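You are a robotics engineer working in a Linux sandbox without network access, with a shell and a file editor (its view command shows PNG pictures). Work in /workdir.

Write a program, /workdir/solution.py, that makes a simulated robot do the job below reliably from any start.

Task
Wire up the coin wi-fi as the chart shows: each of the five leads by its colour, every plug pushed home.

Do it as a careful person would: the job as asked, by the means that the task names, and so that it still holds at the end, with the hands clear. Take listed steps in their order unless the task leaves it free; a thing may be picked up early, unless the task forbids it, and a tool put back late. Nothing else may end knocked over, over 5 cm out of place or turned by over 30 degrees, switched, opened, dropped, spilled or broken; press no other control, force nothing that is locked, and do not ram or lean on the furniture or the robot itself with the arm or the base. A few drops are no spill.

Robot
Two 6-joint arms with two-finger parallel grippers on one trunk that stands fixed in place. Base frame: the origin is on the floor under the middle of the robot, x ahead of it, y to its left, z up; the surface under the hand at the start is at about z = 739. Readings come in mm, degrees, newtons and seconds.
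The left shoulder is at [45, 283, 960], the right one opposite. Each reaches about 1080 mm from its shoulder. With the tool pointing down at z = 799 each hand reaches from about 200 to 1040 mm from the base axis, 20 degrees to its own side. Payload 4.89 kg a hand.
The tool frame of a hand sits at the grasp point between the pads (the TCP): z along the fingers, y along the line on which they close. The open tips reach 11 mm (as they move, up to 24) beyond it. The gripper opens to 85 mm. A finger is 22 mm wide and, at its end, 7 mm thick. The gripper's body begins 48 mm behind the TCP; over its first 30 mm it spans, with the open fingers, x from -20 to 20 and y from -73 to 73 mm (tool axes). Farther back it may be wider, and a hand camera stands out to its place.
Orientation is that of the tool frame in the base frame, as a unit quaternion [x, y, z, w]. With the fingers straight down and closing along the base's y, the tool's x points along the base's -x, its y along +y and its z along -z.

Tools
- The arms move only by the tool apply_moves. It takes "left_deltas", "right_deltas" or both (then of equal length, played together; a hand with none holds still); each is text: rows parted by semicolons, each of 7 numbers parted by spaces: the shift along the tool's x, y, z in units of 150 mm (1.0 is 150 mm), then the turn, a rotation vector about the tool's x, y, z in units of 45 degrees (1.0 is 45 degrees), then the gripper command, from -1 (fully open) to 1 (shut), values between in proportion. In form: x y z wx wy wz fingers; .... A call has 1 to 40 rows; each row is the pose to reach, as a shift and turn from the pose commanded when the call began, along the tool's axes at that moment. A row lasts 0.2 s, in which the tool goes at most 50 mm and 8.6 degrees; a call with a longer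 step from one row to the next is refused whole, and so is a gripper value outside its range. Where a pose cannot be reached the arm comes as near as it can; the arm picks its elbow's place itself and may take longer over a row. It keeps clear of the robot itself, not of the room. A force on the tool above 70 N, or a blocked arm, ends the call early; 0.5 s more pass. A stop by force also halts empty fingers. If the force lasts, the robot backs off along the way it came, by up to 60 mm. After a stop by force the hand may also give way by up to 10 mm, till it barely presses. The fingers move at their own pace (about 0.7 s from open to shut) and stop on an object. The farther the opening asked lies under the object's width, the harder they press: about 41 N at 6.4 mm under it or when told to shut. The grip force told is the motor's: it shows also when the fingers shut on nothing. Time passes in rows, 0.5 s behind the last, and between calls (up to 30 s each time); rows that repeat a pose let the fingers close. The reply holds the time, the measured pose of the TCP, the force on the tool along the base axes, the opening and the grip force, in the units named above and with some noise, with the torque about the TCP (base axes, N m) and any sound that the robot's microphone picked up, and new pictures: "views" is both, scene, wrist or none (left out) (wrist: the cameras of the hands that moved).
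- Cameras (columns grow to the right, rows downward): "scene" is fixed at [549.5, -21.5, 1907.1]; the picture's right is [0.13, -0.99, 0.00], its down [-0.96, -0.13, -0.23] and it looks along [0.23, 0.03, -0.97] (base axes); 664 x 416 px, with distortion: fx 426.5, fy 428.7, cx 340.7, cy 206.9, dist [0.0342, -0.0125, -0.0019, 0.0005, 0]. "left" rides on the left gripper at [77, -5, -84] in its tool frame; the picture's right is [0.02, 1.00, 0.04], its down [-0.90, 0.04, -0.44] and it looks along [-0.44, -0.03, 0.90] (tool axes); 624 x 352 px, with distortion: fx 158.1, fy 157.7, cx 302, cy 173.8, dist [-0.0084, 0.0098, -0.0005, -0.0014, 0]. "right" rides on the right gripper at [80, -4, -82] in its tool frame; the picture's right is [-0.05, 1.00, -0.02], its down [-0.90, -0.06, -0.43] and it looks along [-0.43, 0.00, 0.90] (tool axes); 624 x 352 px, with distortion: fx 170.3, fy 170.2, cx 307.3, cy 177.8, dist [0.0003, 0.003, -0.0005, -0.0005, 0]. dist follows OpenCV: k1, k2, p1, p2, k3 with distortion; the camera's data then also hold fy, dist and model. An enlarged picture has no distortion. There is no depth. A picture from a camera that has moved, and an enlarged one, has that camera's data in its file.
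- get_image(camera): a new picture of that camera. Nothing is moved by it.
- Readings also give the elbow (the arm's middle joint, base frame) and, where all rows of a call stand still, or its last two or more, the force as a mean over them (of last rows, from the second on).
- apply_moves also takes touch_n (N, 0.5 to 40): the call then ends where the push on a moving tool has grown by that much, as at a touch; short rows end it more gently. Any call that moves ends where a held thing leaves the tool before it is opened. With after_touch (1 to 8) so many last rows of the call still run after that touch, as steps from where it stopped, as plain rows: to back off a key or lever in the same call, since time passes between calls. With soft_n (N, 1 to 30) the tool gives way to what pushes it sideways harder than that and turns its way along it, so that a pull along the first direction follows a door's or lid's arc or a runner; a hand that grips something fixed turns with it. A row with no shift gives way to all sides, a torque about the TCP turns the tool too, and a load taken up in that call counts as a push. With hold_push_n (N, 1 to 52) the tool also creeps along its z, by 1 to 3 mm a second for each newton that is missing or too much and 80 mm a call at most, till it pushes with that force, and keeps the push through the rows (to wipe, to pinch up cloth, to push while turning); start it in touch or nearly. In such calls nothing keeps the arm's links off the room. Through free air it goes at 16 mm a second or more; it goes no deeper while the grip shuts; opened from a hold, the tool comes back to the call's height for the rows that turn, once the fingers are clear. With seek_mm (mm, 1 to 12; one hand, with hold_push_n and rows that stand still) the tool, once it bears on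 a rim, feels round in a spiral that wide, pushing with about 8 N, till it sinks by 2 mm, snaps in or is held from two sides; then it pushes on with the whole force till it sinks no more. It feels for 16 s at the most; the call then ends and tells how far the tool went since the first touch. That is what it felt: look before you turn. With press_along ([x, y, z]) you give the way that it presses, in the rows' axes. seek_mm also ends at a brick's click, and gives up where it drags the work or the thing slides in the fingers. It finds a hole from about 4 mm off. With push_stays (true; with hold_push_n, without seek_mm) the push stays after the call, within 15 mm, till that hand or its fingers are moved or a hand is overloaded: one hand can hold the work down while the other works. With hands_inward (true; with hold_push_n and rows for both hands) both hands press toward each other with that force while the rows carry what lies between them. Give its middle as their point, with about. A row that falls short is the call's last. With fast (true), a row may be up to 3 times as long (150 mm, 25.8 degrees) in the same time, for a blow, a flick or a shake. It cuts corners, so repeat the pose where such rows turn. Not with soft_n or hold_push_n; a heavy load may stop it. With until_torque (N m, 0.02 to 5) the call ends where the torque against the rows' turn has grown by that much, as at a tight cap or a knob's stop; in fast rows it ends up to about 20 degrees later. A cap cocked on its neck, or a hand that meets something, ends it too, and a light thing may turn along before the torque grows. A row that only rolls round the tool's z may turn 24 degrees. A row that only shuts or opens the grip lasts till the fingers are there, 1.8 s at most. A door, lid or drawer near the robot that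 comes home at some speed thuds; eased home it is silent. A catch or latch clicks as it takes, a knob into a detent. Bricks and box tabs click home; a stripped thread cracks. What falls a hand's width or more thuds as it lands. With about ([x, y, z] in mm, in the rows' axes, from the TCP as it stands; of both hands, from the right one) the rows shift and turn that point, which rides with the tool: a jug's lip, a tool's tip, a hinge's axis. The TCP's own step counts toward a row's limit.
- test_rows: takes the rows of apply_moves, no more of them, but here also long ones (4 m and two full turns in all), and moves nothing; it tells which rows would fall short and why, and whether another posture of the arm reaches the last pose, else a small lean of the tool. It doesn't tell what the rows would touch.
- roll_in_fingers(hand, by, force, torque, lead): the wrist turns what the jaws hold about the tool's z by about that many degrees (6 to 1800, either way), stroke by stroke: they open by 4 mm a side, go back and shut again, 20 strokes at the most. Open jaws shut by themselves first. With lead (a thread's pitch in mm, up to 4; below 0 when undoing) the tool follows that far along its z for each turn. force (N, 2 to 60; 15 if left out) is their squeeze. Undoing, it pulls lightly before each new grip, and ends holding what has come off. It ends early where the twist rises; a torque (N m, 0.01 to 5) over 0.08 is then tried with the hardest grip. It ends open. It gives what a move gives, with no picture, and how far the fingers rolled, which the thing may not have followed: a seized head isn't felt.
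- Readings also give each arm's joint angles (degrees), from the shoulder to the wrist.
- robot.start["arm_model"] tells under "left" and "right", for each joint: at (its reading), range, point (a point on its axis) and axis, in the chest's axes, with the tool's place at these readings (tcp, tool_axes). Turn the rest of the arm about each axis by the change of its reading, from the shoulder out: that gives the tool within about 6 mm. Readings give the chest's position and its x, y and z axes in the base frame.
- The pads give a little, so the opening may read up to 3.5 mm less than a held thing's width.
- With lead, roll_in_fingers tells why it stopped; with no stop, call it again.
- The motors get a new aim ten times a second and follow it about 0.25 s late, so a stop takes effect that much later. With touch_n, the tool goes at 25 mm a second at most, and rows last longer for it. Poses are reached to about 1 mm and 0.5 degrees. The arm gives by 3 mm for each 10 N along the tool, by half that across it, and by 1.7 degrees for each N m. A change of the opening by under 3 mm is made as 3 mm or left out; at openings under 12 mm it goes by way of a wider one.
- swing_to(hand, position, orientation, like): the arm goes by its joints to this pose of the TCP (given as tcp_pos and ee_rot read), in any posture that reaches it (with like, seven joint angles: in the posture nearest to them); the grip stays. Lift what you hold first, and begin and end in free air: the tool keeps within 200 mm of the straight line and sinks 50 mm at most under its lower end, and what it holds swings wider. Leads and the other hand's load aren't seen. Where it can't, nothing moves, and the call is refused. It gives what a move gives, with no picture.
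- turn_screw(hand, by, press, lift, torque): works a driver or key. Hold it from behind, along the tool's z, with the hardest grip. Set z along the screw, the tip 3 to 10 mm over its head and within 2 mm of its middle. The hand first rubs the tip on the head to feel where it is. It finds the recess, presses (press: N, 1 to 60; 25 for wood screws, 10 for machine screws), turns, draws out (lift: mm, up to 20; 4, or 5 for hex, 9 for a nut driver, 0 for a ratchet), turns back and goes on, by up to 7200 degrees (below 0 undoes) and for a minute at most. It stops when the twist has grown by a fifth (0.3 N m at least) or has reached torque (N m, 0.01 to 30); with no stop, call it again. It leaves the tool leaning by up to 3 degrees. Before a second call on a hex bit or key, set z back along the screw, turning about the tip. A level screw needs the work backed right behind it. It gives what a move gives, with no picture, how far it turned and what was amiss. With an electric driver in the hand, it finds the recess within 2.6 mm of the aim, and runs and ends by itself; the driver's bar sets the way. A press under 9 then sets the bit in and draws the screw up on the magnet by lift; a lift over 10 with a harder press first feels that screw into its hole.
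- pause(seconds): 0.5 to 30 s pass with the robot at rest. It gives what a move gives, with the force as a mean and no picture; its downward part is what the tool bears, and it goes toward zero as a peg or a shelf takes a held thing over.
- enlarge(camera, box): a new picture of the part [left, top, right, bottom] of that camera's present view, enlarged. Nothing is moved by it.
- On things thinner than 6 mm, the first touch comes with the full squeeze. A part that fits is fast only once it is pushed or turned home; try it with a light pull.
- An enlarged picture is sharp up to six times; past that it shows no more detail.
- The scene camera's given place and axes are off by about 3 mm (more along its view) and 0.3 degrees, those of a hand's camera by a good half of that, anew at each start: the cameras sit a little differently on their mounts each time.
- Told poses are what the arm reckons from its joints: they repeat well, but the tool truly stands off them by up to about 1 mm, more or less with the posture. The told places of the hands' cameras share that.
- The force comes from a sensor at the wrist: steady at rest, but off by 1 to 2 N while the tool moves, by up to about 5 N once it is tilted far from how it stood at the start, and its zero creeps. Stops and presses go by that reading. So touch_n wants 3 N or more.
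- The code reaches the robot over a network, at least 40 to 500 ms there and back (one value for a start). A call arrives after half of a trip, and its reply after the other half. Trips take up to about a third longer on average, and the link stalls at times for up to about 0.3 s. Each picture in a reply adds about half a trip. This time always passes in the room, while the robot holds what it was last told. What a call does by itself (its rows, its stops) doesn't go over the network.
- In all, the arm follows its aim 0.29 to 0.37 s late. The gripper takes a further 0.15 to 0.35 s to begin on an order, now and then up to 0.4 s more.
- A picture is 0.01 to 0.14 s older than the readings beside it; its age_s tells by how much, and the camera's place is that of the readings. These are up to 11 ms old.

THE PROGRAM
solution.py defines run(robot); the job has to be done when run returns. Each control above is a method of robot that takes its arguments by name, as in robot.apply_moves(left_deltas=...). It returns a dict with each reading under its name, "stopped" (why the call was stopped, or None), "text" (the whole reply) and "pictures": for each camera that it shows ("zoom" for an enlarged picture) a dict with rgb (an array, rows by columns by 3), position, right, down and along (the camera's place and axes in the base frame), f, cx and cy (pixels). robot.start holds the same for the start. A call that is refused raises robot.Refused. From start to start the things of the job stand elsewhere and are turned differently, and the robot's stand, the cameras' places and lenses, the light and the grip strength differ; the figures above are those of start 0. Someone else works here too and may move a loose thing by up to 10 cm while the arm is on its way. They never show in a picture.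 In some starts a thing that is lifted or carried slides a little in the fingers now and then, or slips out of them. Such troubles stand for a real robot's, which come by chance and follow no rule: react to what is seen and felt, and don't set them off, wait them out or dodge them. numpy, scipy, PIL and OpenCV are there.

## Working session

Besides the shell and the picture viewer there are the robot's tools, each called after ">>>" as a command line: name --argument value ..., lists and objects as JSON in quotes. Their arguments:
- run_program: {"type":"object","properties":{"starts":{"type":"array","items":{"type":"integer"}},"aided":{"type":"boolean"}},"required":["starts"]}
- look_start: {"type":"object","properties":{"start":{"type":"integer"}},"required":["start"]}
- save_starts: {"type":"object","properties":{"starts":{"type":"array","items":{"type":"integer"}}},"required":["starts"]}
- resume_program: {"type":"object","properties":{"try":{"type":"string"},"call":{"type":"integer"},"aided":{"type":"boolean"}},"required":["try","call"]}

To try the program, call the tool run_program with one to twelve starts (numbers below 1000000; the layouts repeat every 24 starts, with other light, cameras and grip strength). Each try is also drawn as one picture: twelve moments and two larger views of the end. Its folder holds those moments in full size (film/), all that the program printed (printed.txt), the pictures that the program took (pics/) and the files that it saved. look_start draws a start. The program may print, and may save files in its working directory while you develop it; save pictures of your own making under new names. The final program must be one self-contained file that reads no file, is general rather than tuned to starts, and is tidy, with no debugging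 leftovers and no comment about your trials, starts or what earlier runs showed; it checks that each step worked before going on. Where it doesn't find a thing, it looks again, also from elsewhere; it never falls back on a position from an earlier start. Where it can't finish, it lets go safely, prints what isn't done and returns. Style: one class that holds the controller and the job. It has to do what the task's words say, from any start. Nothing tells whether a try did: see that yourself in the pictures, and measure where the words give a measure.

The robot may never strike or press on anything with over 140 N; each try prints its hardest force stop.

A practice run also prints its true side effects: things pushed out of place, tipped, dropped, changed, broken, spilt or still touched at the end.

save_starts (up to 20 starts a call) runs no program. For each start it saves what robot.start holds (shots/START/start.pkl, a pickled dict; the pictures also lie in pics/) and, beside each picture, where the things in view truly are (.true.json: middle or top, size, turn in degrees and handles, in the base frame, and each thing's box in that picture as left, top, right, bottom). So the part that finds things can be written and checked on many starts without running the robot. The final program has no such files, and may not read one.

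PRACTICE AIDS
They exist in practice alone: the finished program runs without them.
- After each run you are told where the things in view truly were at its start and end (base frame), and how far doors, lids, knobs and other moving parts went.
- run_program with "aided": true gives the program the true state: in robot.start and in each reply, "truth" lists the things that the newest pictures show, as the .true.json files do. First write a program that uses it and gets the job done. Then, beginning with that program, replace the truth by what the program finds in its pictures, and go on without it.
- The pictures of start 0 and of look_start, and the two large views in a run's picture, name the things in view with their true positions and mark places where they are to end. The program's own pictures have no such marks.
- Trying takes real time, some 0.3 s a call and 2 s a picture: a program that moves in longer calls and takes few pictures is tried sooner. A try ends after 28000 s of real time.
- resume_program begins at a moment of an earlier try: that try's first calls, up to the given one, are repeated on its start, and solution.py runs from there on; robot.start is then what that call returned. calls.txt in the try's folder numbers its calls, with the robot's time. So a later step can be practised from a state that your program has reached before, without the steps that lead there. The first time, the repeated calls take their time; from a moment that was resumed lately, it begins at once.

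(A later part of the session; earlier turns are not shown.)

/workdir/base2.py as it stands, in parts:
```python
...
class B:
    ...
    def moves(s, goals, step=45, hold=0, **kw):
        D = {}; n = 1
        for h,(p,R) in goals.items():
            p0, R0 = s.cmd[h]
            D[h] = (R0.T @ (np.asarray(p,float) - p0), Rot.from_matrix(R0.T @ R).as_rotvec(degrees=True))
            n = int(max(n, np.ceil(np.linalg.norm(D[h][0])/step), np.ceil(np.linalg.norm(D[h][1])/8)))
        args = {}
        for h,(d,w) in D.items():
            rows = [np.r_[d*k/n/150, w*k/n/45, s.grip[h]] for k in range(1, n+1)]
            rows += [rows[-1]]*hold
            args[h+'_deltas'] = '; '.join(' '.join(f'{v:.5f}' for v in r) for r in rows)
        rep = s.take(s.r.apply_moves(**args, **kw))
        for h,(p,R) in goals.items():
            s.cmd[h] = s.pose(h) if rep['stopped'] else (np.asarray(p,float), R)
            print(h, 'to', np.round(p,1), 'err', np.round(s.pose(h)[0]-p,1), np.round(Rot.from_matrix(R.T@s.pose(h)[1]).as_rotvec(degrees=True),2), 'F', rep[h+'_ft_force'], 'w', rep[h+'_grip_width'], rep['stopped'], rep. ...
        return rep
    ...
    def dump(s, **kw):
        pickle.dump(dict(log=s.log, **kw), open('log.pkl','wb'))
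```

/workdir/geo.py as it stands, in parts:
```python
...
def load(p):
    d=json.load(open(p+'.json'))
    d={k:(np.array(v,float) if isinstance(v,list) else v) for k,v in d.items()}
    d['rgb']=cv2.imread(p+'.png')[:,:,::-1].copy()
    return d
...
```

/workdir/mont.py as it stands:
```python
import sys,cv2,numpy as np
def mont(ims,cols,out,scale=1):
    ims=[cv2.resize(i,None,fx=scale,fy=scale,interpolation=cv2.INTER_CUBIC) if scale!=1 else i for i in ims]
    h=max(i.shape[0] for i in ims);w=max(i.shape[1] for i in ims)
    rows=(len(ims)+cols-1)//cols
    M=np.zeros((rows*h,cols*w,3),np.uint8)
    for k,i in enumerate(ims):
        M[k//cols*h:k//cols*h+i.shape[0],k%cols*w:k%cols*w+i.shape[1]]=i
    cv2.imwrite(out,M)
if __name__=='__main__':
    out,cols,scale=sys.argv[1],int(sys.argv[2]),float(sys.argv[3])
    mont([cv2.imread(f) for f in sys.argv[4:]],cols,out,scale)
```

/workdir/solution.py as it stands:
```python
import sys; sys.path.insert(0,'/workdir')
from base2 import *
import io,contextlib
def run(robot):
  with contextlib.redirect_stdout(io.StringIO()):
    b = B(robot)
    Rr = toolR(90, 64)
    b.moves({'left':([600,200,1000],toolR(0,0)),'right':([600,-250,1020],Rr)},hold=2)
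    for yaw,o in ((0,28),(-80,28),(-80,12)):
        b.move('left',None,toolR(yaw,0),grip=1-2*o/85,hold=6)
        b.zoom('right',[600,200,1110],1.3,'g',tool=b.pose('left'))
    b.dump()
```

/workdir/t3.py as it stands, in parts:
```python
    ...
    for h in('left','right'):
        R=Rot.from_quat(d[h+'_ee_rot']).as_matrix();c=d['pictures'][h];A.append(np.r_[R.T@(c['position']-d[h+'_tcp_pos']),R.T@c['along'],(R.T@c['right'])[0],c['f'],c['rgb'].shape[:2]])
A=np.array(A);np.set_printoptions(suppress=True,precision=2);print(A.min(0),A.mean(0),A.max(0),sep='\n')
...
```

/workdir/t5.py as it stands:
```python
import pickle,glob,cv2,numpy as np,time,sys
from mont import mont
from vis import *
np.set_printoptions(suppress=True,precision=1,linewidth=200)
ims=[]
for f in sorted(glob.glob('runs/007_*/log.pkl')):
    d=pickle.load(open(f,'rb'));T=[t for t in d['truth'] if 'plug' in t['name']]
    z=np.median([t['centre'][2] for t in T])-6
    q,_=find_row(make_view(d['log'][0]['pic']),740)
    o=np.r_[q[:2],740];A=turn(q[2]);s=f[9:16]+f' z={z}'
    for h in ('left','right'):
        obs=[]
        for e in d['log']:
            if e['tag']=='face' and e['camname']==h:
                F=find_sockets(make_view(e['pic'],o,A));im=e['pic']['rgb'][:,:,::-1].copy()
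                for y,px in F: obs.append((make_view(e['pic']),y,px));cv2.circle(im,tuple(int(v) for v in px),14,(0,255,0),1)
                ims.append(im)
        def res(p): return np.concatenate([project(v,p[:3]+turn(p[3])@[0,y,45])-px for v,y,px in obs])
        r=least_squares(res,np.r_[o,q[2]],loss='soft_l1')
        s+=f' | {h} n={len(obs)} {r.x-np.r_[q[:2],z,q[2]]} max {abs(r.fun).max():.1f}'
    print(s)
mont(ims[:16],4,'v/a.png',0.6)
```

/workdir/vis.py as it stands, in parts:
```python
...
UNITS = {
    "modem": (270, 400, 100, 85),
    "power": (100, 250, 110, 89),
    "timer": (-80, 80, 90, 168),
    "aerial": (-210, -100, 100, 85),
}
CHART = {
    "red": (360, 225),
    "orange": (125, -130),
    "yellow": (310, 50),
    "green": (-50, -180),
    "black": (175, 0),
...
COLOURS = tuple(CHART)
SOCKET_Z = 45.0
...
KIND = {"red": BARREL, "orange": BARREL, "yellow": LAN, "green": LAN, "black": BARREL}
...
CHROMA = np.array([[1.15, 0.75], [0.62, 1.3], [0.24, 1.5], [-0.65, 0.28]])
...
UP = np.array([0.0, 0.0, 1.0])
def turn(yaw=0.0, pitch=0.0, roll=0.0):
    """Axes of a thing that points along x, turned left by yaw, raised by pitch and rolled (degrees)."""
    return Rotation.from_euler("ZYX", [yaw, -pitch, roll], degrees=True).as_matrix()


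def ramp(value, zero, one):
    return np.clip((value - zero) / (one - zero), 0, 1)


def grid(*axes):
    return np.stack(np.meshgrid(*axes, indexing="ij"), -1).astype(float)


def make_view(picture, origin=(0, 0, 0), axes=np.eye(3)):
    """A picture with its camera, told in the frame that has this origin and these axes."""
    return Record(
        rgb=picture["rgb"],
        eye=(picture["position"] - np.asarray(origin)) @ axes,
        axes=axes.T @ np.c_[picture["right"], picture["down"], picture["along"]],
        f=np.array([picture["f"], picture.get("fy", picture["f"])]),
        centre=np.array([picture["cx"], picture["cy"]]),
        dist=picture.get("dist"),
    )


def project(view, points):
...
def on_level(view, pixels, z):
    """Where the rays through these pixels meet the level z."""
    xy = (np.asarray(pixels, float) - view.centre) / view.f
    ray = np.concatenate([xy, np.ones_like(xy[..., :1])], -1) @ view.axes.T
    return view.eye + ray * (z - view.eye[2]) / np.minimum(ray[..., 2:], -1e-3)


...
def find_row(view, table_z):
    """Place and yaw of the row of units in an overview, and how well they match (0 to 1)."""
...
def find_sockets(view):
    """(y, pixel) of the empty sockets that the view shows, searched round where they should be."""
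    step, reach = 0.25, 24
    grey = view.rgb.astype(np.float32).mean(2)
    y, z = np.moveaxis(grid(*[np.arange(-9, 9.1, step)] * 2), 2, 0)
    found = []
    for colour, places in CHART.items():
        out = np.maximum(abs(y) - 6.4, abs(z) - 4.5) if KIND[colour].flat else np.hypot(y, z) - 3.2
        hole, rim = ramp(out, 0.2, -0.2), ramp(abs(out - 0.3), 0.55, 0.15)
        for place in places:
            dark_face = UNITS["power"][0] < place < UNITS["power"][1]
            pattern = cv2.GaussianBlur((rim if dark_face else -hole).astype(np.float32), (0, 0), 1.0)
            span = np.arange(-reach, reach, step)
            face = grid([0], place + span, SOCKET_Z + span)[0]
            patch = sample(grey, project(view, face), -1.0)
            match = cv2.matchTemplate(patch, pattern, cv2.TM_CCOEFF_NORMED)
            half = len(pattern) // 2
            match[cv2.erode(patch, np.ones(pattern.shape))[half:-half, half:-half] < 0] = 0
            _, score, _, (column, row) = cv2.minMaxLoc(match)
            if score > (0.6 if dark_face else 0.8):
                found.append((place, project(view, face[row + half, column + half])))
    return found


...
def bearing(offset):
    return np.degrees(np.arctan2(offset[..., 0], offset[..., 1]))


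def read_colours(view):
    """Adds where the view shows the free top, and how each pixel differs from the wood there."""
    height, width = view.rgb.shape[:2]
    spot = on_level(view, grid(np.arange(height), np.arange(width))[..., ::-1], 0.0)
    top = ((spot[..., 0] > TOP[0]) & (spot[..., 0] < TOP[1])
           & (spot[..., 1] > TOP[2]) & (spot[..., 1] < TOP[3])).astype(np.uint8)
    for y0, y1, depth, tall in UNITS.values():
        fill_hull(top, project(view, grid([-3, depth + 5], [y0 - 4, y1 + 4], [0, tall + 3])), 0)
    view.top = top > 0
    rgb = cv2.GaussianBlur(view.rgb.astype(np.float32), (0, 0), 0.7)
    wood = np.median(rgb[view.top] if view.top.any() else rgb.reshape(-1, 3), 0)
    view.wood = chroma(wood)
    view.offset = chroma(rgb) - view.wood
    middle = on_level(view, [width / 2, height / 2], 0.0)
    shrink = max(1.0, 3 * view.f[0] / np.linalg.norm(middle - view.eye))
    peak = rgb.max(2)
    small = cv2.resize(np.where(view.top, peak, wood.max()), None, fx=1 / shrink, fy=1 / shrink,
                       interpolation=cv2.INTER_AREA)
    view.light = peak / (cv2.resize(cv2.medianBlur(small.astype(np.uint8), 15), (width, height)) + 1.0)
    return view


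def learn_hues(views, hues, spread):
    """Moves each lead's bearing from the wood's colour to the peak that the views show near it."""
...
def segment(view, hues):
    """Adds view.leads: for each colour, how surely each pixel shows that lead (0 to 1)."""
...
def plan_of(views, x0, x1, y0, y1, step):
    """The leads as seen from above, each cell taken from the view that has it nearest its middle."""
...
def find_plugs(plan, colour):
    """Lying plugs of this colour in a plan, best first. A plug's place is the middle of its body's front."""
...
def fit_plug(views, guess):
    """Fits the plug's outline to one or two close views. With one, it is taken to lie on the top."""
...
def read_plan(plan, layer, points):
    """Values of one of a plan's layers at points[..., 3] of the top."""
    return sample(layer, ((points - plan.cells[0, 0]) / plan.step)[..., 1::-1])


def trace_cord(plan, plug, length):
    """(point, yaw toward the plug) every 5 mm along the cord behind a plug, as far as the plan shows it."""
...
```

View /workdir/v/a.png

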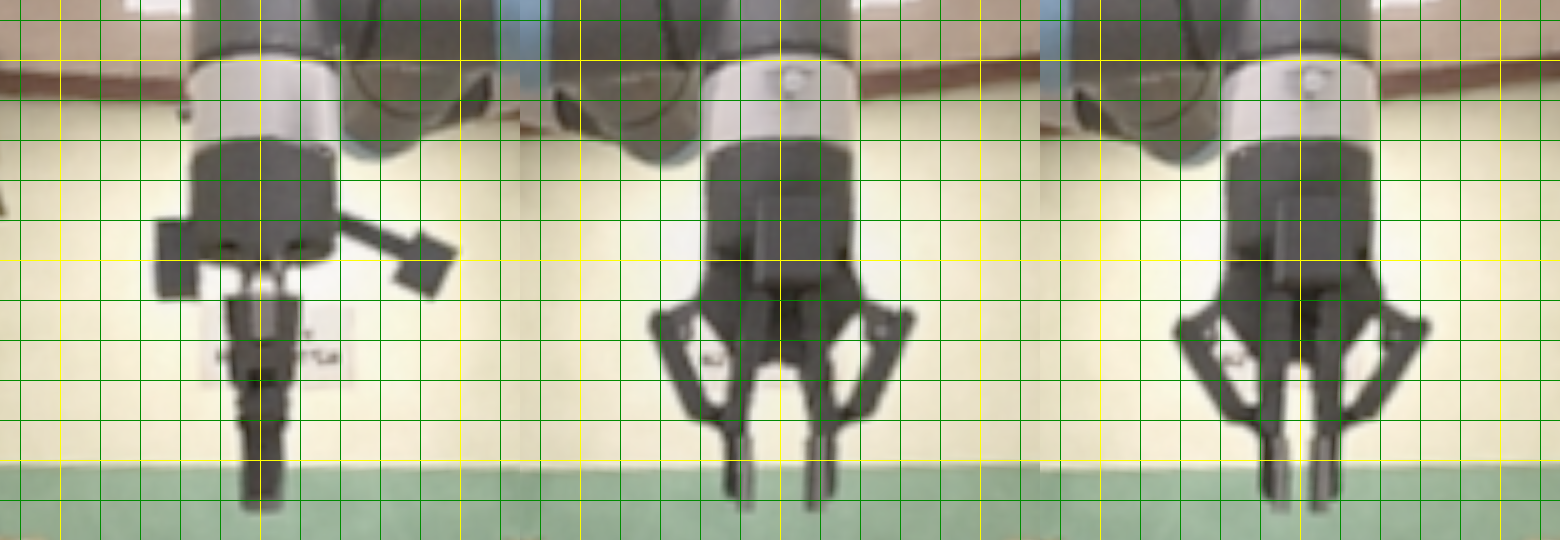

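```bash
cd /workdir && python - <<'E'
s=open('vis.py').read()
s=s.replace('''    grey = view.rgb.astype(np.float32).mean(2)
''','''    grey = view.rgb.astype(np.float32).max(2)
''')
s=s.replace('''        dist=picture.get("dist"),
''','''        dist=picture.get("dist"),
        rows=len(picture["rgb"]),
''')
s=s.replace('''    view.top = top > 0
''','''    top[max(view.rows, 0):] = 0
    view.top = top > 0
''')
open('vis.py','w').write(s)
E
python t5.py
cat > job.py <<'E'
SIDE = {"left": 1, "right": -1}
FINGER = 24.3
CORD = 335.0
TABLE_GUESS = 740.0
AHEAD = np.array([1.0, 0.0, 0.0])
SOCKETS = {place: colour for colour, places in CHART.items() for place in places}
WALLS = np.concatenate([
    part.reshape(-1, 3) for y0, y1, depth, height in UNITS.values() for part in (
        grid([0], np.linspace(y0, y1, 24), np.linspace(0, height, 18)),
        grid(np.linspace(0, depth, 14), np.linspace(y0, y1, 24), [height]),
        grid(np.linspace(0, depth, 14), [y0, y1], np.linspace(0, height, 18)))])


def tool_axes(yaw=0.0, tilt=0.0):
    """Fingers down, closing across the direction yaw, their tips swung that way by tilt."""
    return turn(yaw, tilt) @ np.diag([-1.0, 1.0, -1.0])


def spare_reach(hand, position, axes):
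    """How much farther (mm) the arm could stretch than this pose in the base frame asks."""
    wrist = position - 242 * axes[:, 2] - [60, 420 * SIDE[hand], 960]
    heading = np.arctan2(wrist[1], wrist[0]) + SIDE[hand] * np.arcsin(min(133 / np.hypot(*wrist[:2]), 1))
    along, across, _ = turn(np.degrees(heading)).T
    link = np.cross(axes[:, 2], across)
    rest = wrist - 100 * link / np.linalg.norm(link)
    return 817 - np.hypot(rest @ along, rest[2])


def clearance(position, axes, opening, points):
    """About the least distance from the gripper, with its camera, to any of the points."""
    x, y, z = ((points - position) @ axes).T
    levels = [-98, -82, -80, -70, -45, -22, -15, 17, 20]
    half = opening / 2
    wide = np.interp(z, levels, [40, 40, 64 + half / 7, 64 + half / 7, 44 + half / 1.6, 32 + half,
                                 14 + half, 14 + half, 7 + half])
    thick = np.interp(z, levels, [38, 20, 20, 19, 15, 14, 11, 11, 11])
    return min(np.max([abs(x) - thick, abs(y) - wide, z - FINGER], 0).min(),
               np.max([abs(x + 42) - 11, abs(y) - 18, abs(z + 101) - 20], 0).min(),
               np.max([abs(x - 70) - 30, abs(y) - 24, abs(z + 100) - 21], 0).min())


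def grasp_pose(point, yaw, tilt):
    """The tool pose whose fingers stand on the top, with the middle of their ends over the point."""
    axes = tool_axes(yaw, tilt)
    return np.r_[point[:2], 11 * np.sin(np.radians(abs(tilt)))] - FINGER * axes[:, 2], axes


def body_point(plug):
    """Where the fingers take a plug so that they stay clear of the unit when it is home."""
    return plug.place - 16 * turn(plug.yaw)[:, 0]


def seated(socket):
    """Points on the plug that sits in this socket."""
    return grid(np.arange(-39, 0, 6), [socket - 7, socket + 7], [SOCKET_Z - 6, SOCKET_Z + 6]).reshape(-1, 3)


def clutter(plan, layer, point, yaw, along, across):
    """Area (mm2) that a layer covers in two strips, one on each side of a line through the point."""
    side = np.arange(*across, 1.0)
    return read_plan(plan, layer, grid(np.arange(*along, 1.0), np.r_[side, -side], [0])[:, :, 0]
                     @ turn(yaw).T + point).sum()


def in_the_way(plan, plug, opening):
    """For each colour, the area of that lead that lies over the plug or where the fingers go."""
    kind = KIND[plug.colour]
    areas = []
    for colour, layer in zip(COLOURS, plan.leads):
        area = clutter(plan, layer, plug.place, plug.yaw, (-30, -3), (kind.width / 2 + 3, opening / 2 + 9))
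        if colour != plug.colour:
            end = -2 if colour == "black" else kind.nose
            area += clutter(plan, layer, plug.place, plug.yaw, (-kind.length, end), (0.5, kind.width / 2 + 2))
        areas.append(area)
    return np.array(areas)


def cord_between(first, second):
    """Points along a cord between two plugs, each given as (front, yaw), as seen from above."""
    backs = [-turn(yaw)[:2, 0] for _, yaw in (first, second)]
    ends = [np.asarray(front)[:2] + 39 * back for (front, _), back in zip((first, second), backs)]
    t = np.linspace(0, 1, 40)[:, None]
    for handle in range(20, 260, 10):
        curve = (ends[0] * (1 - t) ** 2 * (1 + 2 * t) + ends[1] * t ** 2 * (3 - 2 * t)
                 + 3 * handle * t * (1 - t) * (backs[0] * (1 - t) + backs[1] * t))
        if np.linalg.norm(np.diff(curve, axis=0), axis=1).sum() > CORD - 15:
            break
    return curve


def hindrance(plug, cord, sockets):
    """From 0 to 1, how far a plugged lead would keep the fingers from a loose plug."""
    line = plug.place[:2] + np.outer(np.arange(-45, 11, 5), turn(plug.yaw)[:2, 0])
    gap = np.linalg.norm(line[:, None] - cord, axis=2).min()
    room = clearance(*grasp_pose(body_point(plug), plug.yaw, 22), 28, np.concatenate([seated(y) for y in sockets]))
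    return max(ramp(gap, 40, 15), ramp(room, 12, 0))


def next_plug(plan, plugs, plugged):
    """The first of the order of plugs in which the leads get least in each other's way."""
    count = len(plugs)
    mates = {colour: [k for k in range(count) if plugs[k].colour == colour] for colour in COLOURS}
    costs = {}
    for lead, (colour, own) in enumerate(mates.items()):
        loose = [ramp(in_the_way(plan, plug, 26)[lead], 10, 40) for plug in plugs]
        for mask in range(1 << len(own)):
            done = [k for n, k in enumerate(own) if mask >> n & 1]
            sockets = [y for y in CHART[colour] if y in plugged] + [plugs[k].socket for k in done]
            left = [plugs[k] for k in own if k not in done]
            ends = [((0, y), 0) for y in sockets] + [(plug.place, plug.yaw) for plug in left]
            cost = np.zeros(count)
            if sockets and len(ends) == 2:
                cord = cord_between(*ends)
                cost += [hindrance(plug, cord if plug.colour != colour else cord[:20], sockets) for plug in plugs]
            cost += np.multiply(loose, 1.0 if not done else 0.4 if left else 0.0)
            if not sockets and len(own) == 2:
                for k, other in (own, own[::-1]):
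                    outward = np.sign(plugs[k].socket - plugs[other].socket)
                    span = (plugs[k].socket - plugs[other].place[1]) * outward
                    cost[k] += ramp(span, 30, -30) + 0.7 * ramp(span, 220, 330)
            costs[colour, sum(1 << k for k in done)] = cost
    masks = {colour: sum(1 << k for k in own) for colour, own in mates.items()}
    best = {(1 << count) - 1: (0.0, None)}
    for done in range((1 << count) - 2, -1, -1):
        cost = np.minimum(sum(costs[colour, done & mask] for colour, mask in masks.items()), 1.5)
        early = 1 + 0.03 * (count - bin(done).count("1"))
        best[done] = min((best[done | 1 << k][0] + early * (cost[k] + plugs[k].doubt)
                          + (early - 1) * -plugs[k].place[0] / 300, k) for k in range(count) if not done >> k & 1)
    return plugs[best[0][1]]


class Wiring:
    """Drives the two arms and wires the units. Places are told in the row's frame: its origin is on the
    top under the timer's middle socket, x points into the units and y along them to the left."""

    def __init__(self, robot):
        self.robot = robot
        self.state = dict(robot.start)
        self.aim = {hand: self.measured(hand) for hand in SIDE}
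        self.opening = {hand: 85.0 for hand in SIDE}
        self.cameras = {hand: make_view(robot.start["pictures"][hand], *self.aim[hand]) for hand in SIDE}
        self.frames = {name: (np.zeros(3), np.eye(3)) for name in ("left", "right", "scene")}
        self.parked = set()
        self.hues = None
        self.plan = None
        self.plugged = set()
        self.setbacks = []

    # Moving

    def measured(self, hand):
        """The tool's pose in the base frame."""
        return (np.array(self.state[hand + "_tcp_pos"], float),
                Rotation.from_quat(self.state[hand + "_ee_rot"]).as_matrix())

    def pose(self, hand):
        origin, frame = self.frames[hand]
        position, axes = self.measured(hand)
        return (position - origin) @ frame, frame.T @ axes

    def in_base(self, hand, position, axes):
        origin, frame = self.frames[hand]
        return origin + frame @ position, frame @ axes

    def reach(self, hand, position, axes):
        return spare_reach(hand, *self.in_base(hand, position, axes))

    def force(self, hand):
        return np.array(self.state[hand + "_ft_force"], float) @ self.frames[hand][1]

    def play(self, hand, rows, **options):
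        fingers = 1 - 2 * self.opening[hand] / 85
        text = "; ".join(" ".join(f"{value:.5f}" for value in (*row, fingers)) for row in rows)
        reply = self.robot.apply_moves(**{hand + "_deltas": text}, **options)
        self.state.update(reply)
        if reply["stopped"]:
            self.aim[hand] = self.measured(hand)
        return reply

    def drive(self, hand, position, axes, step=40.0, rest=0, **options):
        """Moves the tool straight to a pose in the base frame; tells whether it got there unstopped."""
        start, start_axes = self.aim[hand]
        shift = (position - start) @ start_axes
        spin = Rotation.from_matrix(start_axes.T @ axes).as_rotvec(degrees=True)
        count = int(min(40 - rest, 1 + max(np.linalg.norm(shift) / step, np.linalg.norm(spin) / 7)))
        shares = np.minimum(np.arange(1, count + rest + 1) / count, 1)
        self.aim[hand] = position, axes
        self.parked.discard(hand)
        reply = self.play(hand, np.outer(shares, np.r_[shift / 150, spin / 45]), **options)
        missed = np.linalg.norm(self.measured(hand)[0] - position) > 3 and np.linalg.norm(self.force(hand)) < 6
        if missed:
            self.aim[hand] = self.measured(hand)
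        return not (reply["stopped"] or missed)

    def go(self, hand, position, axes, **options):
        return self.drive(hand, *self.in_base(hand, position, axes), **options)

    def shift(self, hand, by, **options):
        position, axes = self.aim[hand]
        return self.drive(hand, position + self.frames[hand][1] @ by, axes, **options)

    def grip(self, hand, opening):
        self.opening[hand] = opening
        self.play(hand, np.zeros((1, 6)))
        return self.state[hand + "_grip_width"]

    def withdraw(self, hand):
        """Draws the empty fingers back along their length till they are above the leads."""
        position, axes = self.pose(hand)
        if position[2] < 150:
            self.go(hand, position - axes[:, 2] * (170 - position[2]), axes, step=25)

    def park(self, hand):
        if hand not in self.parked:
            self.withdraw(hand)
            self.drive(hand, np.array([350.0, 450 * SIDE[hand], 1050]), tool_axes())
            self.parked.add(hand)

    def touch_down(self, hand, position, axes):
        """Lowers the fingers along their length onto the top; tells how far above the pose they touched."""
        down = axes[:, 2] / -axes[2, 2]
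        if self.go(hand, position - 9 * down, axes, step=5, touch_n=5):
            self.go(hand, position + 7 * down, axes, step=1.2, touch_n=3)
        return self.pose(hand)[0][2] - position[2]

    # Looking

    def zoom(self, name, point, scale):
        """An enlarged view round a point, with about that many mm to a pixel."""
        if name == "scene":
            camera = make_view(self.robot.start["pictures"]["scene"], *self.frames[name])
        else:
            position, axes = self.pose(name)
            mount = self.cameras[name]
            camera = Record(**{**vars(mount), "eye": position + axes @ mount.eye, "axes": axes @ mount.axes})
        size = np.array(camera.rgb.shape[1::-1])
        half = size / 2 * np.clip(scale * camera.f[0] / ((point - camera.eye) @ camera.axes[:, 2]), 1 / 6, 1)
        middle = np.clip(project(camera, point), half, size - half)
        reply = self.robot.enlarge(camera=name, box=[int(round(edge)) for edge in (*middle - half, *middle + half)])
        view = make_view(reply["pictures"]["zoom"], *self.frames[name])
        if name != "scene":
            view.rows = int(project(view, view.eye + axes @ [-60, 0, 100])[1])
        return view

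    def look_at(self, hand, point, distance, slant, scale, yaw=0.0, off_axis=15.0):
        """Brings the hand's camera to see the point at that slant from the vertical; None if out of reach."""
        for more, nearer in ((0, 1.0), (0, 0.85), (8, 0.85), (16, 0.85)):
            axes = tool_axes(yaw, slant + more - off_axis)
            eye = point - distance * nearer * tool_axes(yaw, slant + more)[:, 2]
            position = eye - axes @ self.cameras[hand].eye
            if self.reach(hand, position, axes) > 12 and clearance(position, axes, 85, WALLS) > 20:
                self.park("left" if hand == "right" else "right")
                self.go(hand, position, axes, rest=2)
                return self.zoom(hand, point, scale)
        return None

    def overviews(self):
        """Pictures that should show the whole row: the scene camera's, then each hand's."""
        yield self.robot.get_image(camera="scene")["pictures"]["scene"]
        for hand, side in SIDE.items():
            self.parked.discard(hand)
            self.drive(hand, np.array([560.0, 150 * side - 50, 1200]), tool_axes(0, 15), rest=2)
            picture = self.robot.get_image(camera=hand)["pictures"][hand]
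            self.park(hand)
            yield picture

    def locate_row(self):
        for picture in self.overviews():
            pose, score = find_row(make_view(picture), TABLE_GUESS)
            if score > 0.4:
                self.frames = dict.fromkeys(self.frames, (np.r_[pose[:2], TABLE_GUESS], turn(pose[2])))
                if self.measure_sockets(pose[2]):
                    return True
        return False

    def measure_sockets(self, yaw):
        """Fits the row's frame to the sockets, for each hand as its own camera sees them."""
        origin, axes = self.frames["scene"]
        marks = []
        for k, (hand, side) in enumerate(SIDE.items()):
            for y in (335, 175, 0, -155)[::side][:3]:
                view = self.look_at(hand, np.array([0, y, SOCKET_Z]), 240, 55, 0.4, off_axis=26)
                marks += [(k, view, *found) for found in (find_sockets(view) if view else [])]
            self.park(hand)
        if len({y for _, _, y, _ in marks}) < 5:
            return False

        def misfit(fit):
            errors = [project(view, fit[3 * k:3 * k + 3] + turn(fit[6]) @ [0, y, SOCKET_Z]) - pixel
                      for k, view, y, pixel in marks]
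            return np.concatenate(errors + [0.05 * (fit[:3] - fit[3:6])])

        fit = least_squares(misfit, np.zeros(7), loss="soft_l1")
        fit = least_squares(misfit, fit.x, loss="cauchy")
        if np.percentile(abs(fit.fun), 75) > 1.5:
            return False
        for name, shift in (("left", fit.x[:3]), ("right", fit.x[3:6]), ("scene", (fit.x[:3] + fit.x[3:6]) / 2)):
            self.frames[name] = origin + axes @ shift, turn(yaw + fit.x[6])
        return True

    def loose_plugs(self, views, plan, colour):
        """The plugs of a colour that lie in the plan, without those that sit in sockets."""
        seen_at = [on_level(view, project(view, [0, y, SOCKET_Z]), 6.0)
                   for view in views for y in CHART[colour] if y in self.plugged]
        return [plug for plug in find_plugs(plan, colour)
                if all(np.linalg.norm(plug.place - spot) > 20 for spot in seen_at)]

    def survey(self, by_hand):
        """The loose plugs, each with the socket that it is to go into."""
        spots = [np.array([-120.0, y, 0]) for y in (-260, -40, 180, 420)]
        if by_hand:
            views = [self.look_at(max(SIDE, key=lambda hand: self.reach(hand, spot, tool_axes())), spot, 480, 15, 0.9)
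                     for spot in spots]
        else:
            for hand in SIDE:
                self.park(hand)
            views = [self.zoom("scene", spot, 0.8) for spot in spots]
        views = [read_colours(view) for view in views if view]
        if self.hues is None or by_hand:
            self.hues = learn_hues(views, bearing(CHROMA - np.mean([view.wood for view in views], 0)), 8)
        self.plan = plan_of([segment(view, self.hues) for view in views], -300, 90, -480, 640, 1.5)
        plugs = []
        for colour, sockets in CHART.items():
            free = sorted(set(sockets) - self.plugged)
            found = self.loose_plugs(views, self.plan, colour)[:len(free)] if free else []
            if len(found) == 2:
                left = sum(turn(plug.yaw)[:, 1] for plug in found) + [0, 0.3, 0]
                found.sort(key=lambda plug: plug.place @ left)
            elif found:
                free.sort(key=lambda y: abs(y - found[0].place[1]))
            for plug, socket in zip(found, free):
                plug.socket = socket
                plug.doubt = 8 * self.failures(plug) + 5 * (len(found) < len(free)) + 10 * ramp(plug.score, 0.55, 0.3)
                plugs.append(plug)
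        return plugs

    def failures(self, plug):
        return sum(colour == plug.colour and np.linalg.norm(place - plug.place) < 25 for colour, place in self.setbacks)

    def look_closely(self, hand, plug):
        """The plug as the hand's camera finds it, and the plan round it; (None, None) if it isn't there."""
        yaw = np.clip(plug.yaw, -80, 80)
        view = self.look_at(hand, plug.place - 45 * turn(yaw)[:, 0], 330, 12, 0.55, yaw, off_axis=12)
        if view is None:
            return None, None
        segment(read_colours(view), learn_hues([view], self.hues, 5))
        x, y = plug.place[:2]
        plan = plan_of([view], x - 170, x + 90, y - 150, y + 150, 1.0)
        found = [each for each in self.loose_plugs([view], plan, plug.colour)
                 if np.linalg.norm(each.place - plug.place) < 35]
        if not found:
            return None, None
        fit = fit_plug([view], max(found, key=lambda each: each.score - np.linalg.norm(each.place - plug.place) / 80))
        fit.socket = plug.socket
        return fit, plan

    # Handling

    def obstacles(self):
        return np.concatenate([WALLS] + [seated(y) for y in self.plugged])

    def home_pose(self, socket, front, pitch):
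        """The tool pose with the held plug home, given its front in the tool frame and the tilt that levels it."""
        axes = tool_axes(0, pitch)
        return np.array([0, socket, SOCKET_Z]) - axes @ front, axes

    def plug_grasp(self, hand, plug):
        """(spare reach, pose, tilt) of the most upright grasp that can also bring the plug home, or None."""
        for tilt in (18, 22, 26, 30, 35):
            position, axes = grasp_pose(body_point(plug), plug.yaw, tilt)
            home = self.home_pose(plug.socket, (plug.place - position) @ axes, tilt)
            spare = min(self.reach(hand, position, axes), self.reach(hand, *home))
            if (spare > 20 and abs(plug.yaw) < 110 and clearance(*home, 24, WALLS) > 4.5
                    and clearance(position, axes, 28, self.obstacles()) > 3):
                return Record(spare=spare, position=position, axes=axes, tilt=tilt)
        return None

    def pinch(self, hand, position, axes, opening):
        """Sets the fingers on the top and shuts them; gives their gap, or None if they met something else."""
        self.opening[hand] = opening
        self.go(hand, position - 130 * axes[:, 2], axes)
        self.go(hand, position - 70 * axes[:, 2], axes, step=20)
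        if self.touch_down(hand, position, axes) > 7:
            return None
        self.shift(hand, 0.8 * UP)
        return self.grip(hand, 0)

    def let_go(self, hand):
        self.grip(hand, min(self.state[hand + "_grip_width"] + 12, 85))
        self.withdraw(hand)

    def free_spot(self, plug, behind, near):
        """A clear place for a plug that is held this far behind its front, within its cord's length."""
        plan, own = self.plan, COLOURS.index(plug.colour)
        taken = np.minimum(plan.leads.sum(0) - plan.leads[own] + 0.2 * ~plan.seen, 1).astype(np.float32)
        anchors = [np.array([-60, y, 6]) for y in CHART[plug.colour] if y in self.plugged]

        def cost(spot):
            held = spot - behind * AHEAD
            return (clutter(plan, taken, spot, 0, (-50, 20), (0.5, 24)) + 0.3 * clutter(plan, taken, spot, 0, (-70, 30), (24, 40))
                    + 0.7 * np.linalg.norm(spot - near) + 0.3 * abs(spot[1] - plug.socket) + 10 * max(-250 - held[0], 0)
                    + sum(20 * max(np.linalg.norm(held - anchor) + behind - CORD + 15, 0) for anchor in anchors)
                    + 300 * ramp(np.linalg.norm(spot - plug.place), 50, 25))

        return min(grid(np.arange(-190, -70, 15), near[1] + np.arange(-150, 151, 15), [6]).reshape(-1, 3), key=cost)

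    def tow(self, hand, plug, plan):
        """Draws a plug that can't be taken where it lies to a clear place, by its rear or by its cord."""
        kind, ahead = KIND[plug.colour], turn(plug.yaw)[:, 0]
        holds = [(behind, plug.place - behind * ahead, plug.yaw, kind.width) for behind in (22, 33)]
        holds += [(44 + 5 * k, point, yaw, 5.0) for k, (point, yaw) in enumerate(trace_cord(plan, plug, 120))][1:]
        leads, own = plan.leads.sum(0), plan.leads[COLOURS.index(plug.colour)]
        options = []
        for behind, point, yaw, width in holds:
            yaw = (yaw + 100) % 360 - 100
            final_yaw, yaw = (0, yaw) if yaw < 100 else (-90 * np.sign(180 - yaw), yaw - 180)
            for tilt in (0, 10):
                position, axes = grasp_pose(point, yaw, tilt)
                if self.reach(hand, position, axes) > 12 and clearance(position, axes, width + 14, self.obstacles()) > 4:
                    area = (clutter(plan, leads, point, yaw, (-14, 15), (width / 2 + 3, width / 2 + 17))
                            + clutter(plan, leads - own, point, yaw, (-14, 15), (0.5, width / 2 + 3)))
                    options.append((area + 0.25 * behind + tilt, behind, point, yaw, final_yaw, tilt, width))
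        if not options:
            return False
        options.sort(key=lambda option: option[0])
        _, behind, point, yaw, final_yaw, tilt, width = options[min(3 * max(self.failures(plug) - 1, 0), len(options) - 1)]
        gap = self.pinch(hand, *grasp_pose(point, yaw, tilt), width + 14)
        if gap is not None and gap > 1.5:
            end = self.free_spot(plug, behind, plug.place - 70 * ahead) - behind * AHEAD
            out = point - 35 * turn(yaw if final_yaw == 0 else yaw + 180)[:, 0]
            for spot, heading, height in ((out, yaw, 8), (end + 30 * AHEAD, final_yaw, 16), (end, final_yaw, 5)):
                position, axes = grasp_pose(spot, heading, tilt)
                if not self.go(hand, position + height * UP, axes, step=10, touch_n=7):
                    break
        self.let_go(hand)
        return gap is not None and gap > 1.5

    def put_down(self, hand, plug, held):
        """Lays the held plug on a clear place of the top."""
        position, axes = self.pose(hand)
        spot = self.free_spot(plug, 39, (position + axes @ held.front) * [1, 1, 0] - 90 * AHEAD)
        axes = tool_axes(0, held.tilt)
        position = spot - axes @ held.front
        self.go(hand, position + 65 * UP, axes, step=10, touch_n=8)
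        self.shift(hand, (position[2] - 4 - self.pose(hand)[0][2]) * UP, step=3, touch_n=4)
        self.let_go(hand)

    def check_hold(self, hand, plug, held):
        position, axes = self.pose(hand)
        self.zoom(hand, position + axes @ held.front - 18 * turn(0, 0)[:, 0], 0.16)
        return held

    def push_home(self, hand, plug, held):
        """Feels the held plug into its socket and pushes till it snaps; tells whether it is home."""
        kind = KIND[plug.colour]
        home, axes = self.home_pose(plug.socket, held.front, held.tilt)
        before = home - (kind.nose + 5) * AHEAD
        if not (self.go(hand, before + [-10, 0, 22], axes, step=10, touch_n=10)
                and self.go(hand, before, axes, step=5, touch_n=8, rest=1)):
            return False
        self.shift(hand, before - self.pose(hand)[0])
        reply = self.play(hand, np.zeros((3, 6)), hold_push_n=9, seek_mm=4, press_along=list(axes[0]),
                          about=list(held.front + kind.nose * axes[0]))
        self.aim[hand] = self.measured(hand)

        def gap():
            position, axes = self.pose(hand)
            return -(position + axes @ held.front)[0]

        snapped = "snap" in str(reply.get("heard"))
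        for _ in range(16):
            push = -self.force(hand)[0]
            if snapped or push > 52 or (push > 20 and gap() > kind.nose - 2.5):
                break
            self.shift(hand, 2.5 * AHEAD, step=1.0)
            snapped = "snap" in str(self.state.get("heard"))
        if snapped:
            self.shift(hand, 1.5 * AHEAD, step=1.0)
        self.shift(hand, self.force(hand) * 0.2 + 0.4 * AHEAD, step=2.0)
        return snapped

    def fetch(self, plug):
        """Takes one loose plug to its socket, or at least to a place where it can be taken."""
        def spare(hand):
            grasp = self.plug_grasp(hand, plug)
            return 1000 + min(grasp.spare, 150) - 4 * grasp.tilt if grasp else self.reach(hand, plug.place, tool_axes())

        hand = max(SIDE, key=lambda hand: spare(hand) + 0.01 * self.reach(hand, plug.place, tool_axes()))
        seen, plan = self.look_closely(hand, plug)
        if seen is None:
            return False
        plug, kind = seen, KIND[plug.colour]
        grasp = self.plug_grasp(hand, plug)
        openings = [kind.width + more for more in (18, 14, 10) if in_the_way(plan, plug, kind.width + more).sum() < 15]
        if grasp is None or not openings or self.failures(plug) % 3 == 2:
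            return self.tow(hand, plug, plan)
        width = self.pinch(hand, grasp.position, grasp.axes, openings[0])
        if width is None or abs(width - kind.width) > 1.5:
            self.let_go(hand)
            return False
        position, axes = self.pose(hand)
        held = Record(front=(plug.place - position) @ axes * [1, 0, 1], tilt=grasp.tilt)
        stop = np.array([-85, plug.socket, 72]) - tool_axes() @ held.front
        carried = (self.go(hand, position - 70 * axes[:, 2], axes, step=10, touch_n=8)
                   and self.go(hand, stop, tool_axes(), step=20, touch_n=8, rest=1))
        if abs(self.state[hand + "_grip_width"] - kind.width) > 2.5:
            self.let_go(hand)
            return False
        held = self.check_hold(hand, plug, held)
        if carried and self.push_home(hand, plug, held):
            self.plugged.add(plug.socket)
            self.let_go(hand)
            return True
        self.shift(hand, -25 * AHEAD, step=3, touch_n=15)
        self.put_down(hand, plug, held)
        return False

    def wire(self):
        for hand in SIDE:
            self.park(hand)
        if not self.locate_row():
            return
        missed = False
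        for _ in range(24):
            if len(self.plugged) == len(SOCKETS):
                break
            plugs = self.survey(by_hand=False) or self.survey(by_hand=True)
            if not plugs:
                break
            plug = next_plug(self.plan, plugs, self.plugged)
            if not self.fetch(plug):
                self.setbacks.append((plug.colour, plug.place))
        for hand in SIDE:
            self.park(hand)


def run(robot):
    Wiring(robot).wire()
E
cat > dev.py <<'E'


# ---- development logging ----
import pickle, time, traceback, inspect
_LOG = []
_F = open("log.txt", "w")
def _say(*a):
    print(*a, file=_F, flush=True)
def _fmt(v):
    if isinstance(v, Record):
        return "{" + " ".join(f"{k}={_fmt(x)}" for k, x in vars(v).items() if k not in ("axes", "rgb", "cells", "leads", "seen", "offset", "top", "light")) + "}" if not hasattr(v, "cells") and not hasattr(v, "rgb") else "<v>"
    if isinstance(v, np.ndarray):
        return str(np.round(v, 1).tolist()) if v.size <= 5 else "M"
    if isinstance(v, (float, np.floating)):
        return f"{v:.2f}"
    if isinstance(v, (list, tuple)):
        return "[" + ", ".join(_fmt(x) for x in v) + "]"
    return str(v)
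class _Tap:
    def __init__(s, r):
        s.r, s.start, s.Refused, s.n, s.last = r, r.start, r.Refused, 0, None
    def __getattr__(s, name):
        def call(**k):
            s.n += 1
            s.last = getattr(s.r, name)(**k)
            return s.last
        return call
class _Dev(Wiring):
    depth = 0
    def truth(self, who):
        T = self.robot.last.get("truth") or []
        T = T["things"] if isinstance(T, dict) else T
        o, A = self.frames[who]
        yaw = np.degrees(np.arctan2(A[1, 0], A[0, 0]))
        return [dict(colour=t["name"].split()[0], centre=(np.array(t["centre"]) - o) @ A, yaw=(t["yaw"] + 90 - yaw + 180) % 360 - 180, tilt=t["tilt"], z=t["foot_top_z"]) for t in T if "plug" in t["name"]]
    def zoom(self, name, point, scale):
        v = super().zoom(name, point, scale)
        stack = [f.function for f in inspect.stack(0) if f.function not in ("zoom", "wrapped", "look_at", "<listcomp>")]
        fr = [f for f in inspect.stack(0) if f.function in ("check_hold", "look_closely")]
        extra = {k: Record(**vars(x)) for k, x in fr[0].frame.f_locals.items() if k in ("plug", "held")} if fr else {}
        _LOG.append(dict(tag=stack[0], name=name, call=self.robot.n, view=Record(**vars(v)), truth=self.truth(name), point=point, plugged=set(self.plugged), hues=self.hues,
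                         pose=None if name == "scene" else self.pose(name), mount=None if name == "scene" else Record(**{**vars(self.cameras[name]), "rgb": None}), **extra))
        _say("  " * self.depth + f"#{self.robot.n} zoom {name} {stack[0]}")
        return v
    def play(self, hand, rows, **o):
        r = super().play(hand, rows, **o)
        p, A = self.pose(hand)
        e = Rotation.from_matrix(A @ np.diag([-1., 1, -1])).as_euler("ZYX", degrees=True) * [1, -1, 1]
        _say("  " * self.depth + f"#{self.robot.n} {hand[0]} t={r['t']:.0f} p={_fmt(p)} ypr={_fmt(e)} F={_fmt(self.force(hand))} w={r[hand + '_grip_width']}", r.get("heard") or "", (r["stopped"] or "")[:110].replace("stopped in ", "").replace("the force on the tool changed by as much as was asked", "TOUCH").split(";")[0])
        return r
def _wrap(name):
    f = getattr(Wiring, name)
    def wrapped(self, *a, **k):
        _say("  " * self.depth + f"> {name} {_fmt(a)} {k or ''}")
        self.depth += 1
        try:
            r = f(self, *a, **k)
        finally:
            self.depth -= 1
        _say("  " * self.depth + f"< {name} {_fmt(r) if name != 'survey' else ' '.join(f'{p.colour[0]}{p.socket}({p.place[0]:.0f},{p.place[1]:.0f},{p.yaw:.0f},{p.score:.2f})' for p in r)}")
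        return r
    setattr(_Dev, name, wrapped)
for _n in "locate_row survey look_closely pinch tow put_down check_hold push_home fetch inspect_plugs free_spot roll_over press_on".split():
    if hasattr(Wiring, _n):
        _wrap(_n)
def run(robot):
    w = _Dev(_Tap(robot))
    try:
        w.wire()
    except Exception:
        _say(traceback.format_exc()); print(traceback.format_exc()[-300:])
    finally:
        _say("frames", {k: (v[0].round(1).tolist(), round(float(np.degrees(np.arctan2(v[1][1, 0], v[1][0, 0]))), 2)) for k, v in w.frames.items()})
        for e in _LOG:
            e["view"].rgb = cv2.imencode(".png", e["view"].rgb)[1]
        pickle.dump(dict(log=_LOG, frames=w.frames), open("log.pkl", "wb"))
        print("plugged", len(w.plugged), "setbacks", len(w.setbacks))
E
cat > build.py <<'E'
import sys
s=open('/workdir/vis.py').read()+'\n\n'+open('/workdir/job.py').read()
open('/workdir/full.py','w').write(s)
if 'final' not in sys.argv: s+=open('/workdir/dev.py').read()
open('/workdir/solution.py','w').write(s)
E
python build.py && python - <<'E'
import pickle,glob,time
from full import *
for f in sorted(glob.glob('runs/007_*/log.pkl'))[:12]:
    d=pickle.load(open(f,'rb'));q=d['q']
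    q,_=find_row(make_view(d['log'][0]['pic']),740)
    o=np.r_[q[:2],740];A=turn(q[2])
    V=[read_colours(make_view(e['pic'],o,A)) for e in d['log'] if e['tag']=='tile']
    h=learn_hues(V,bearing(CHROMA-np.mean([v.wood for v in V],0)),8)
    plan=plan_of([segment(v,h) for v in V],-300,90,-420,600,1.5);P=[]
    for c in COLOURS:
        F=sorted(find_plugs(plan,c)[:2],key=lambda p:p.place[1])
        for p,y in zip(F,sorted(CHART[c])): p.socket=y;p.doubt=0;P.append(p)
    S=set();s='';t=time.time()
    while P:
        p=next_plug(plan,P,S);P=[x for x in P if x is not p];S.add(p.socket);s+=f' {p.colour[0]}{p.socket}'
    print(f[9:16],s,round(time.time()-t,1))
E
```

```text
start25 z=745.0 | left n=5 [-0.3 -7.2 -2.3 -0. ] max 0.7 | right n=4 [ 1.8 -4.4 -3.8 -0. ] max 0.3
start27 z=736.0 | left n=5 [-1.6 -8.1 -1.2 -0. ] max 0.4 | right n=6 [ 2.  -7.7  1.6 -0. ] max 0.6
start29 z=745.0 | left n=6 [ 3.7 -7.7 -1.3 -0.1] max 0.2 | right n=6 [ 2.8 -4.7  2.4 -0. ] max 0.6
start30 z=745.0 | left n=5 [-3.3 -4.8 -0.5  0.1] max 0.4 | right n=6 [-4.9 -4.4 -1.6 -0.2] max 0.4
start31 z=736.0 | left n=7 [ 7.9 -6.9 -0.2  0.2] max 1.2 | right n=5 [ 2.9 -4.7  0.9  0.5] max 0.6
start32 z=733.0 | left n=6 [ 6.8 -5.7  0.3  0.5] max 0.6 | right n=5 [ 5.  -5.5  1.5  0.2] max 0.5
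start34 z=745.0 | left n=4 [  3.4 -14.3   1.7   0.9] max 0.5 | right n=1 [  1.4 -14.8  -3.5   4.1] max 0.0
start38 z=740.0 | left n=5 [12.2 -5.7  0.2 -0.2] max 0.5 | right n=5 [11.3 -5.4  1.2 -0.4] max 1.8
start40 z=734.0 | left n=5 [ 1.5 -9.2  3.   0.1] max 0.6 | right n=3 [ 8.6 -8.1  1.5  0. ] max 0.3
start42 z=739.0 | left n=8 [ 4.3 -8.2  1.7 -0.2] max 0.6 | right n=6 [-0.2 -5.8 -1.4 -0.6] max 0.6
start44 z=738.0 | left n=6 [ 1.8 -0.1  2.1  0.3] max 0.7 | right n=5 [ 3.4  2.6  2.2 -0.4] max 1.0
start45 z=742.0 | left n=5 [ 6.2 -3.1  0.2 -0.2] max 0.7 | right n=5 [ 7.  -4.   0.1 -0.1] max 0.6
start25  y310 o-130 y50 r225 r360 g-50 g-180 b175 o125 b0 0.3
start27  b0 o-130 y310 b175 y50 o125 r360 g-180 r225 g-50 0.3
start29  b175 y50 o125 o-130 g-50 g-180 r360 y310 b0 r225 0.3
start30  g-50 o-130 b175 y310 b0 y50 r225 g-180 r360 o125 0.3
start31  r225 r360 y310 y50 b175 b0 g-50 g-180 o125 o-130 0.3
start32  o-130 b175 o125 y310 r225 r360 g-180 g-50 y50 b0 0.3
start34  r225 r360 g-50 g-180 b175 y310 o125 b0 o-130 y50 0.3
start38  o-130 g-50 g-180 b0 y50 b175 y310 r225 r360 o125 0.3
start40  o125 b175 y310 o-130 b0 g-50 g-180 y50 r360 r225 0.3
start42  r225 b0 b175 y310 r360 g-50 o-130 g-180 y50 o125 0.3
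start44  o125 b0 o-130 y50 y310 r225 r360 g-50 g-180 b175 0.3
start45  g-50 o-130 y50 o125 g-180 b175 r225 r360 b0 y310 0.3
```

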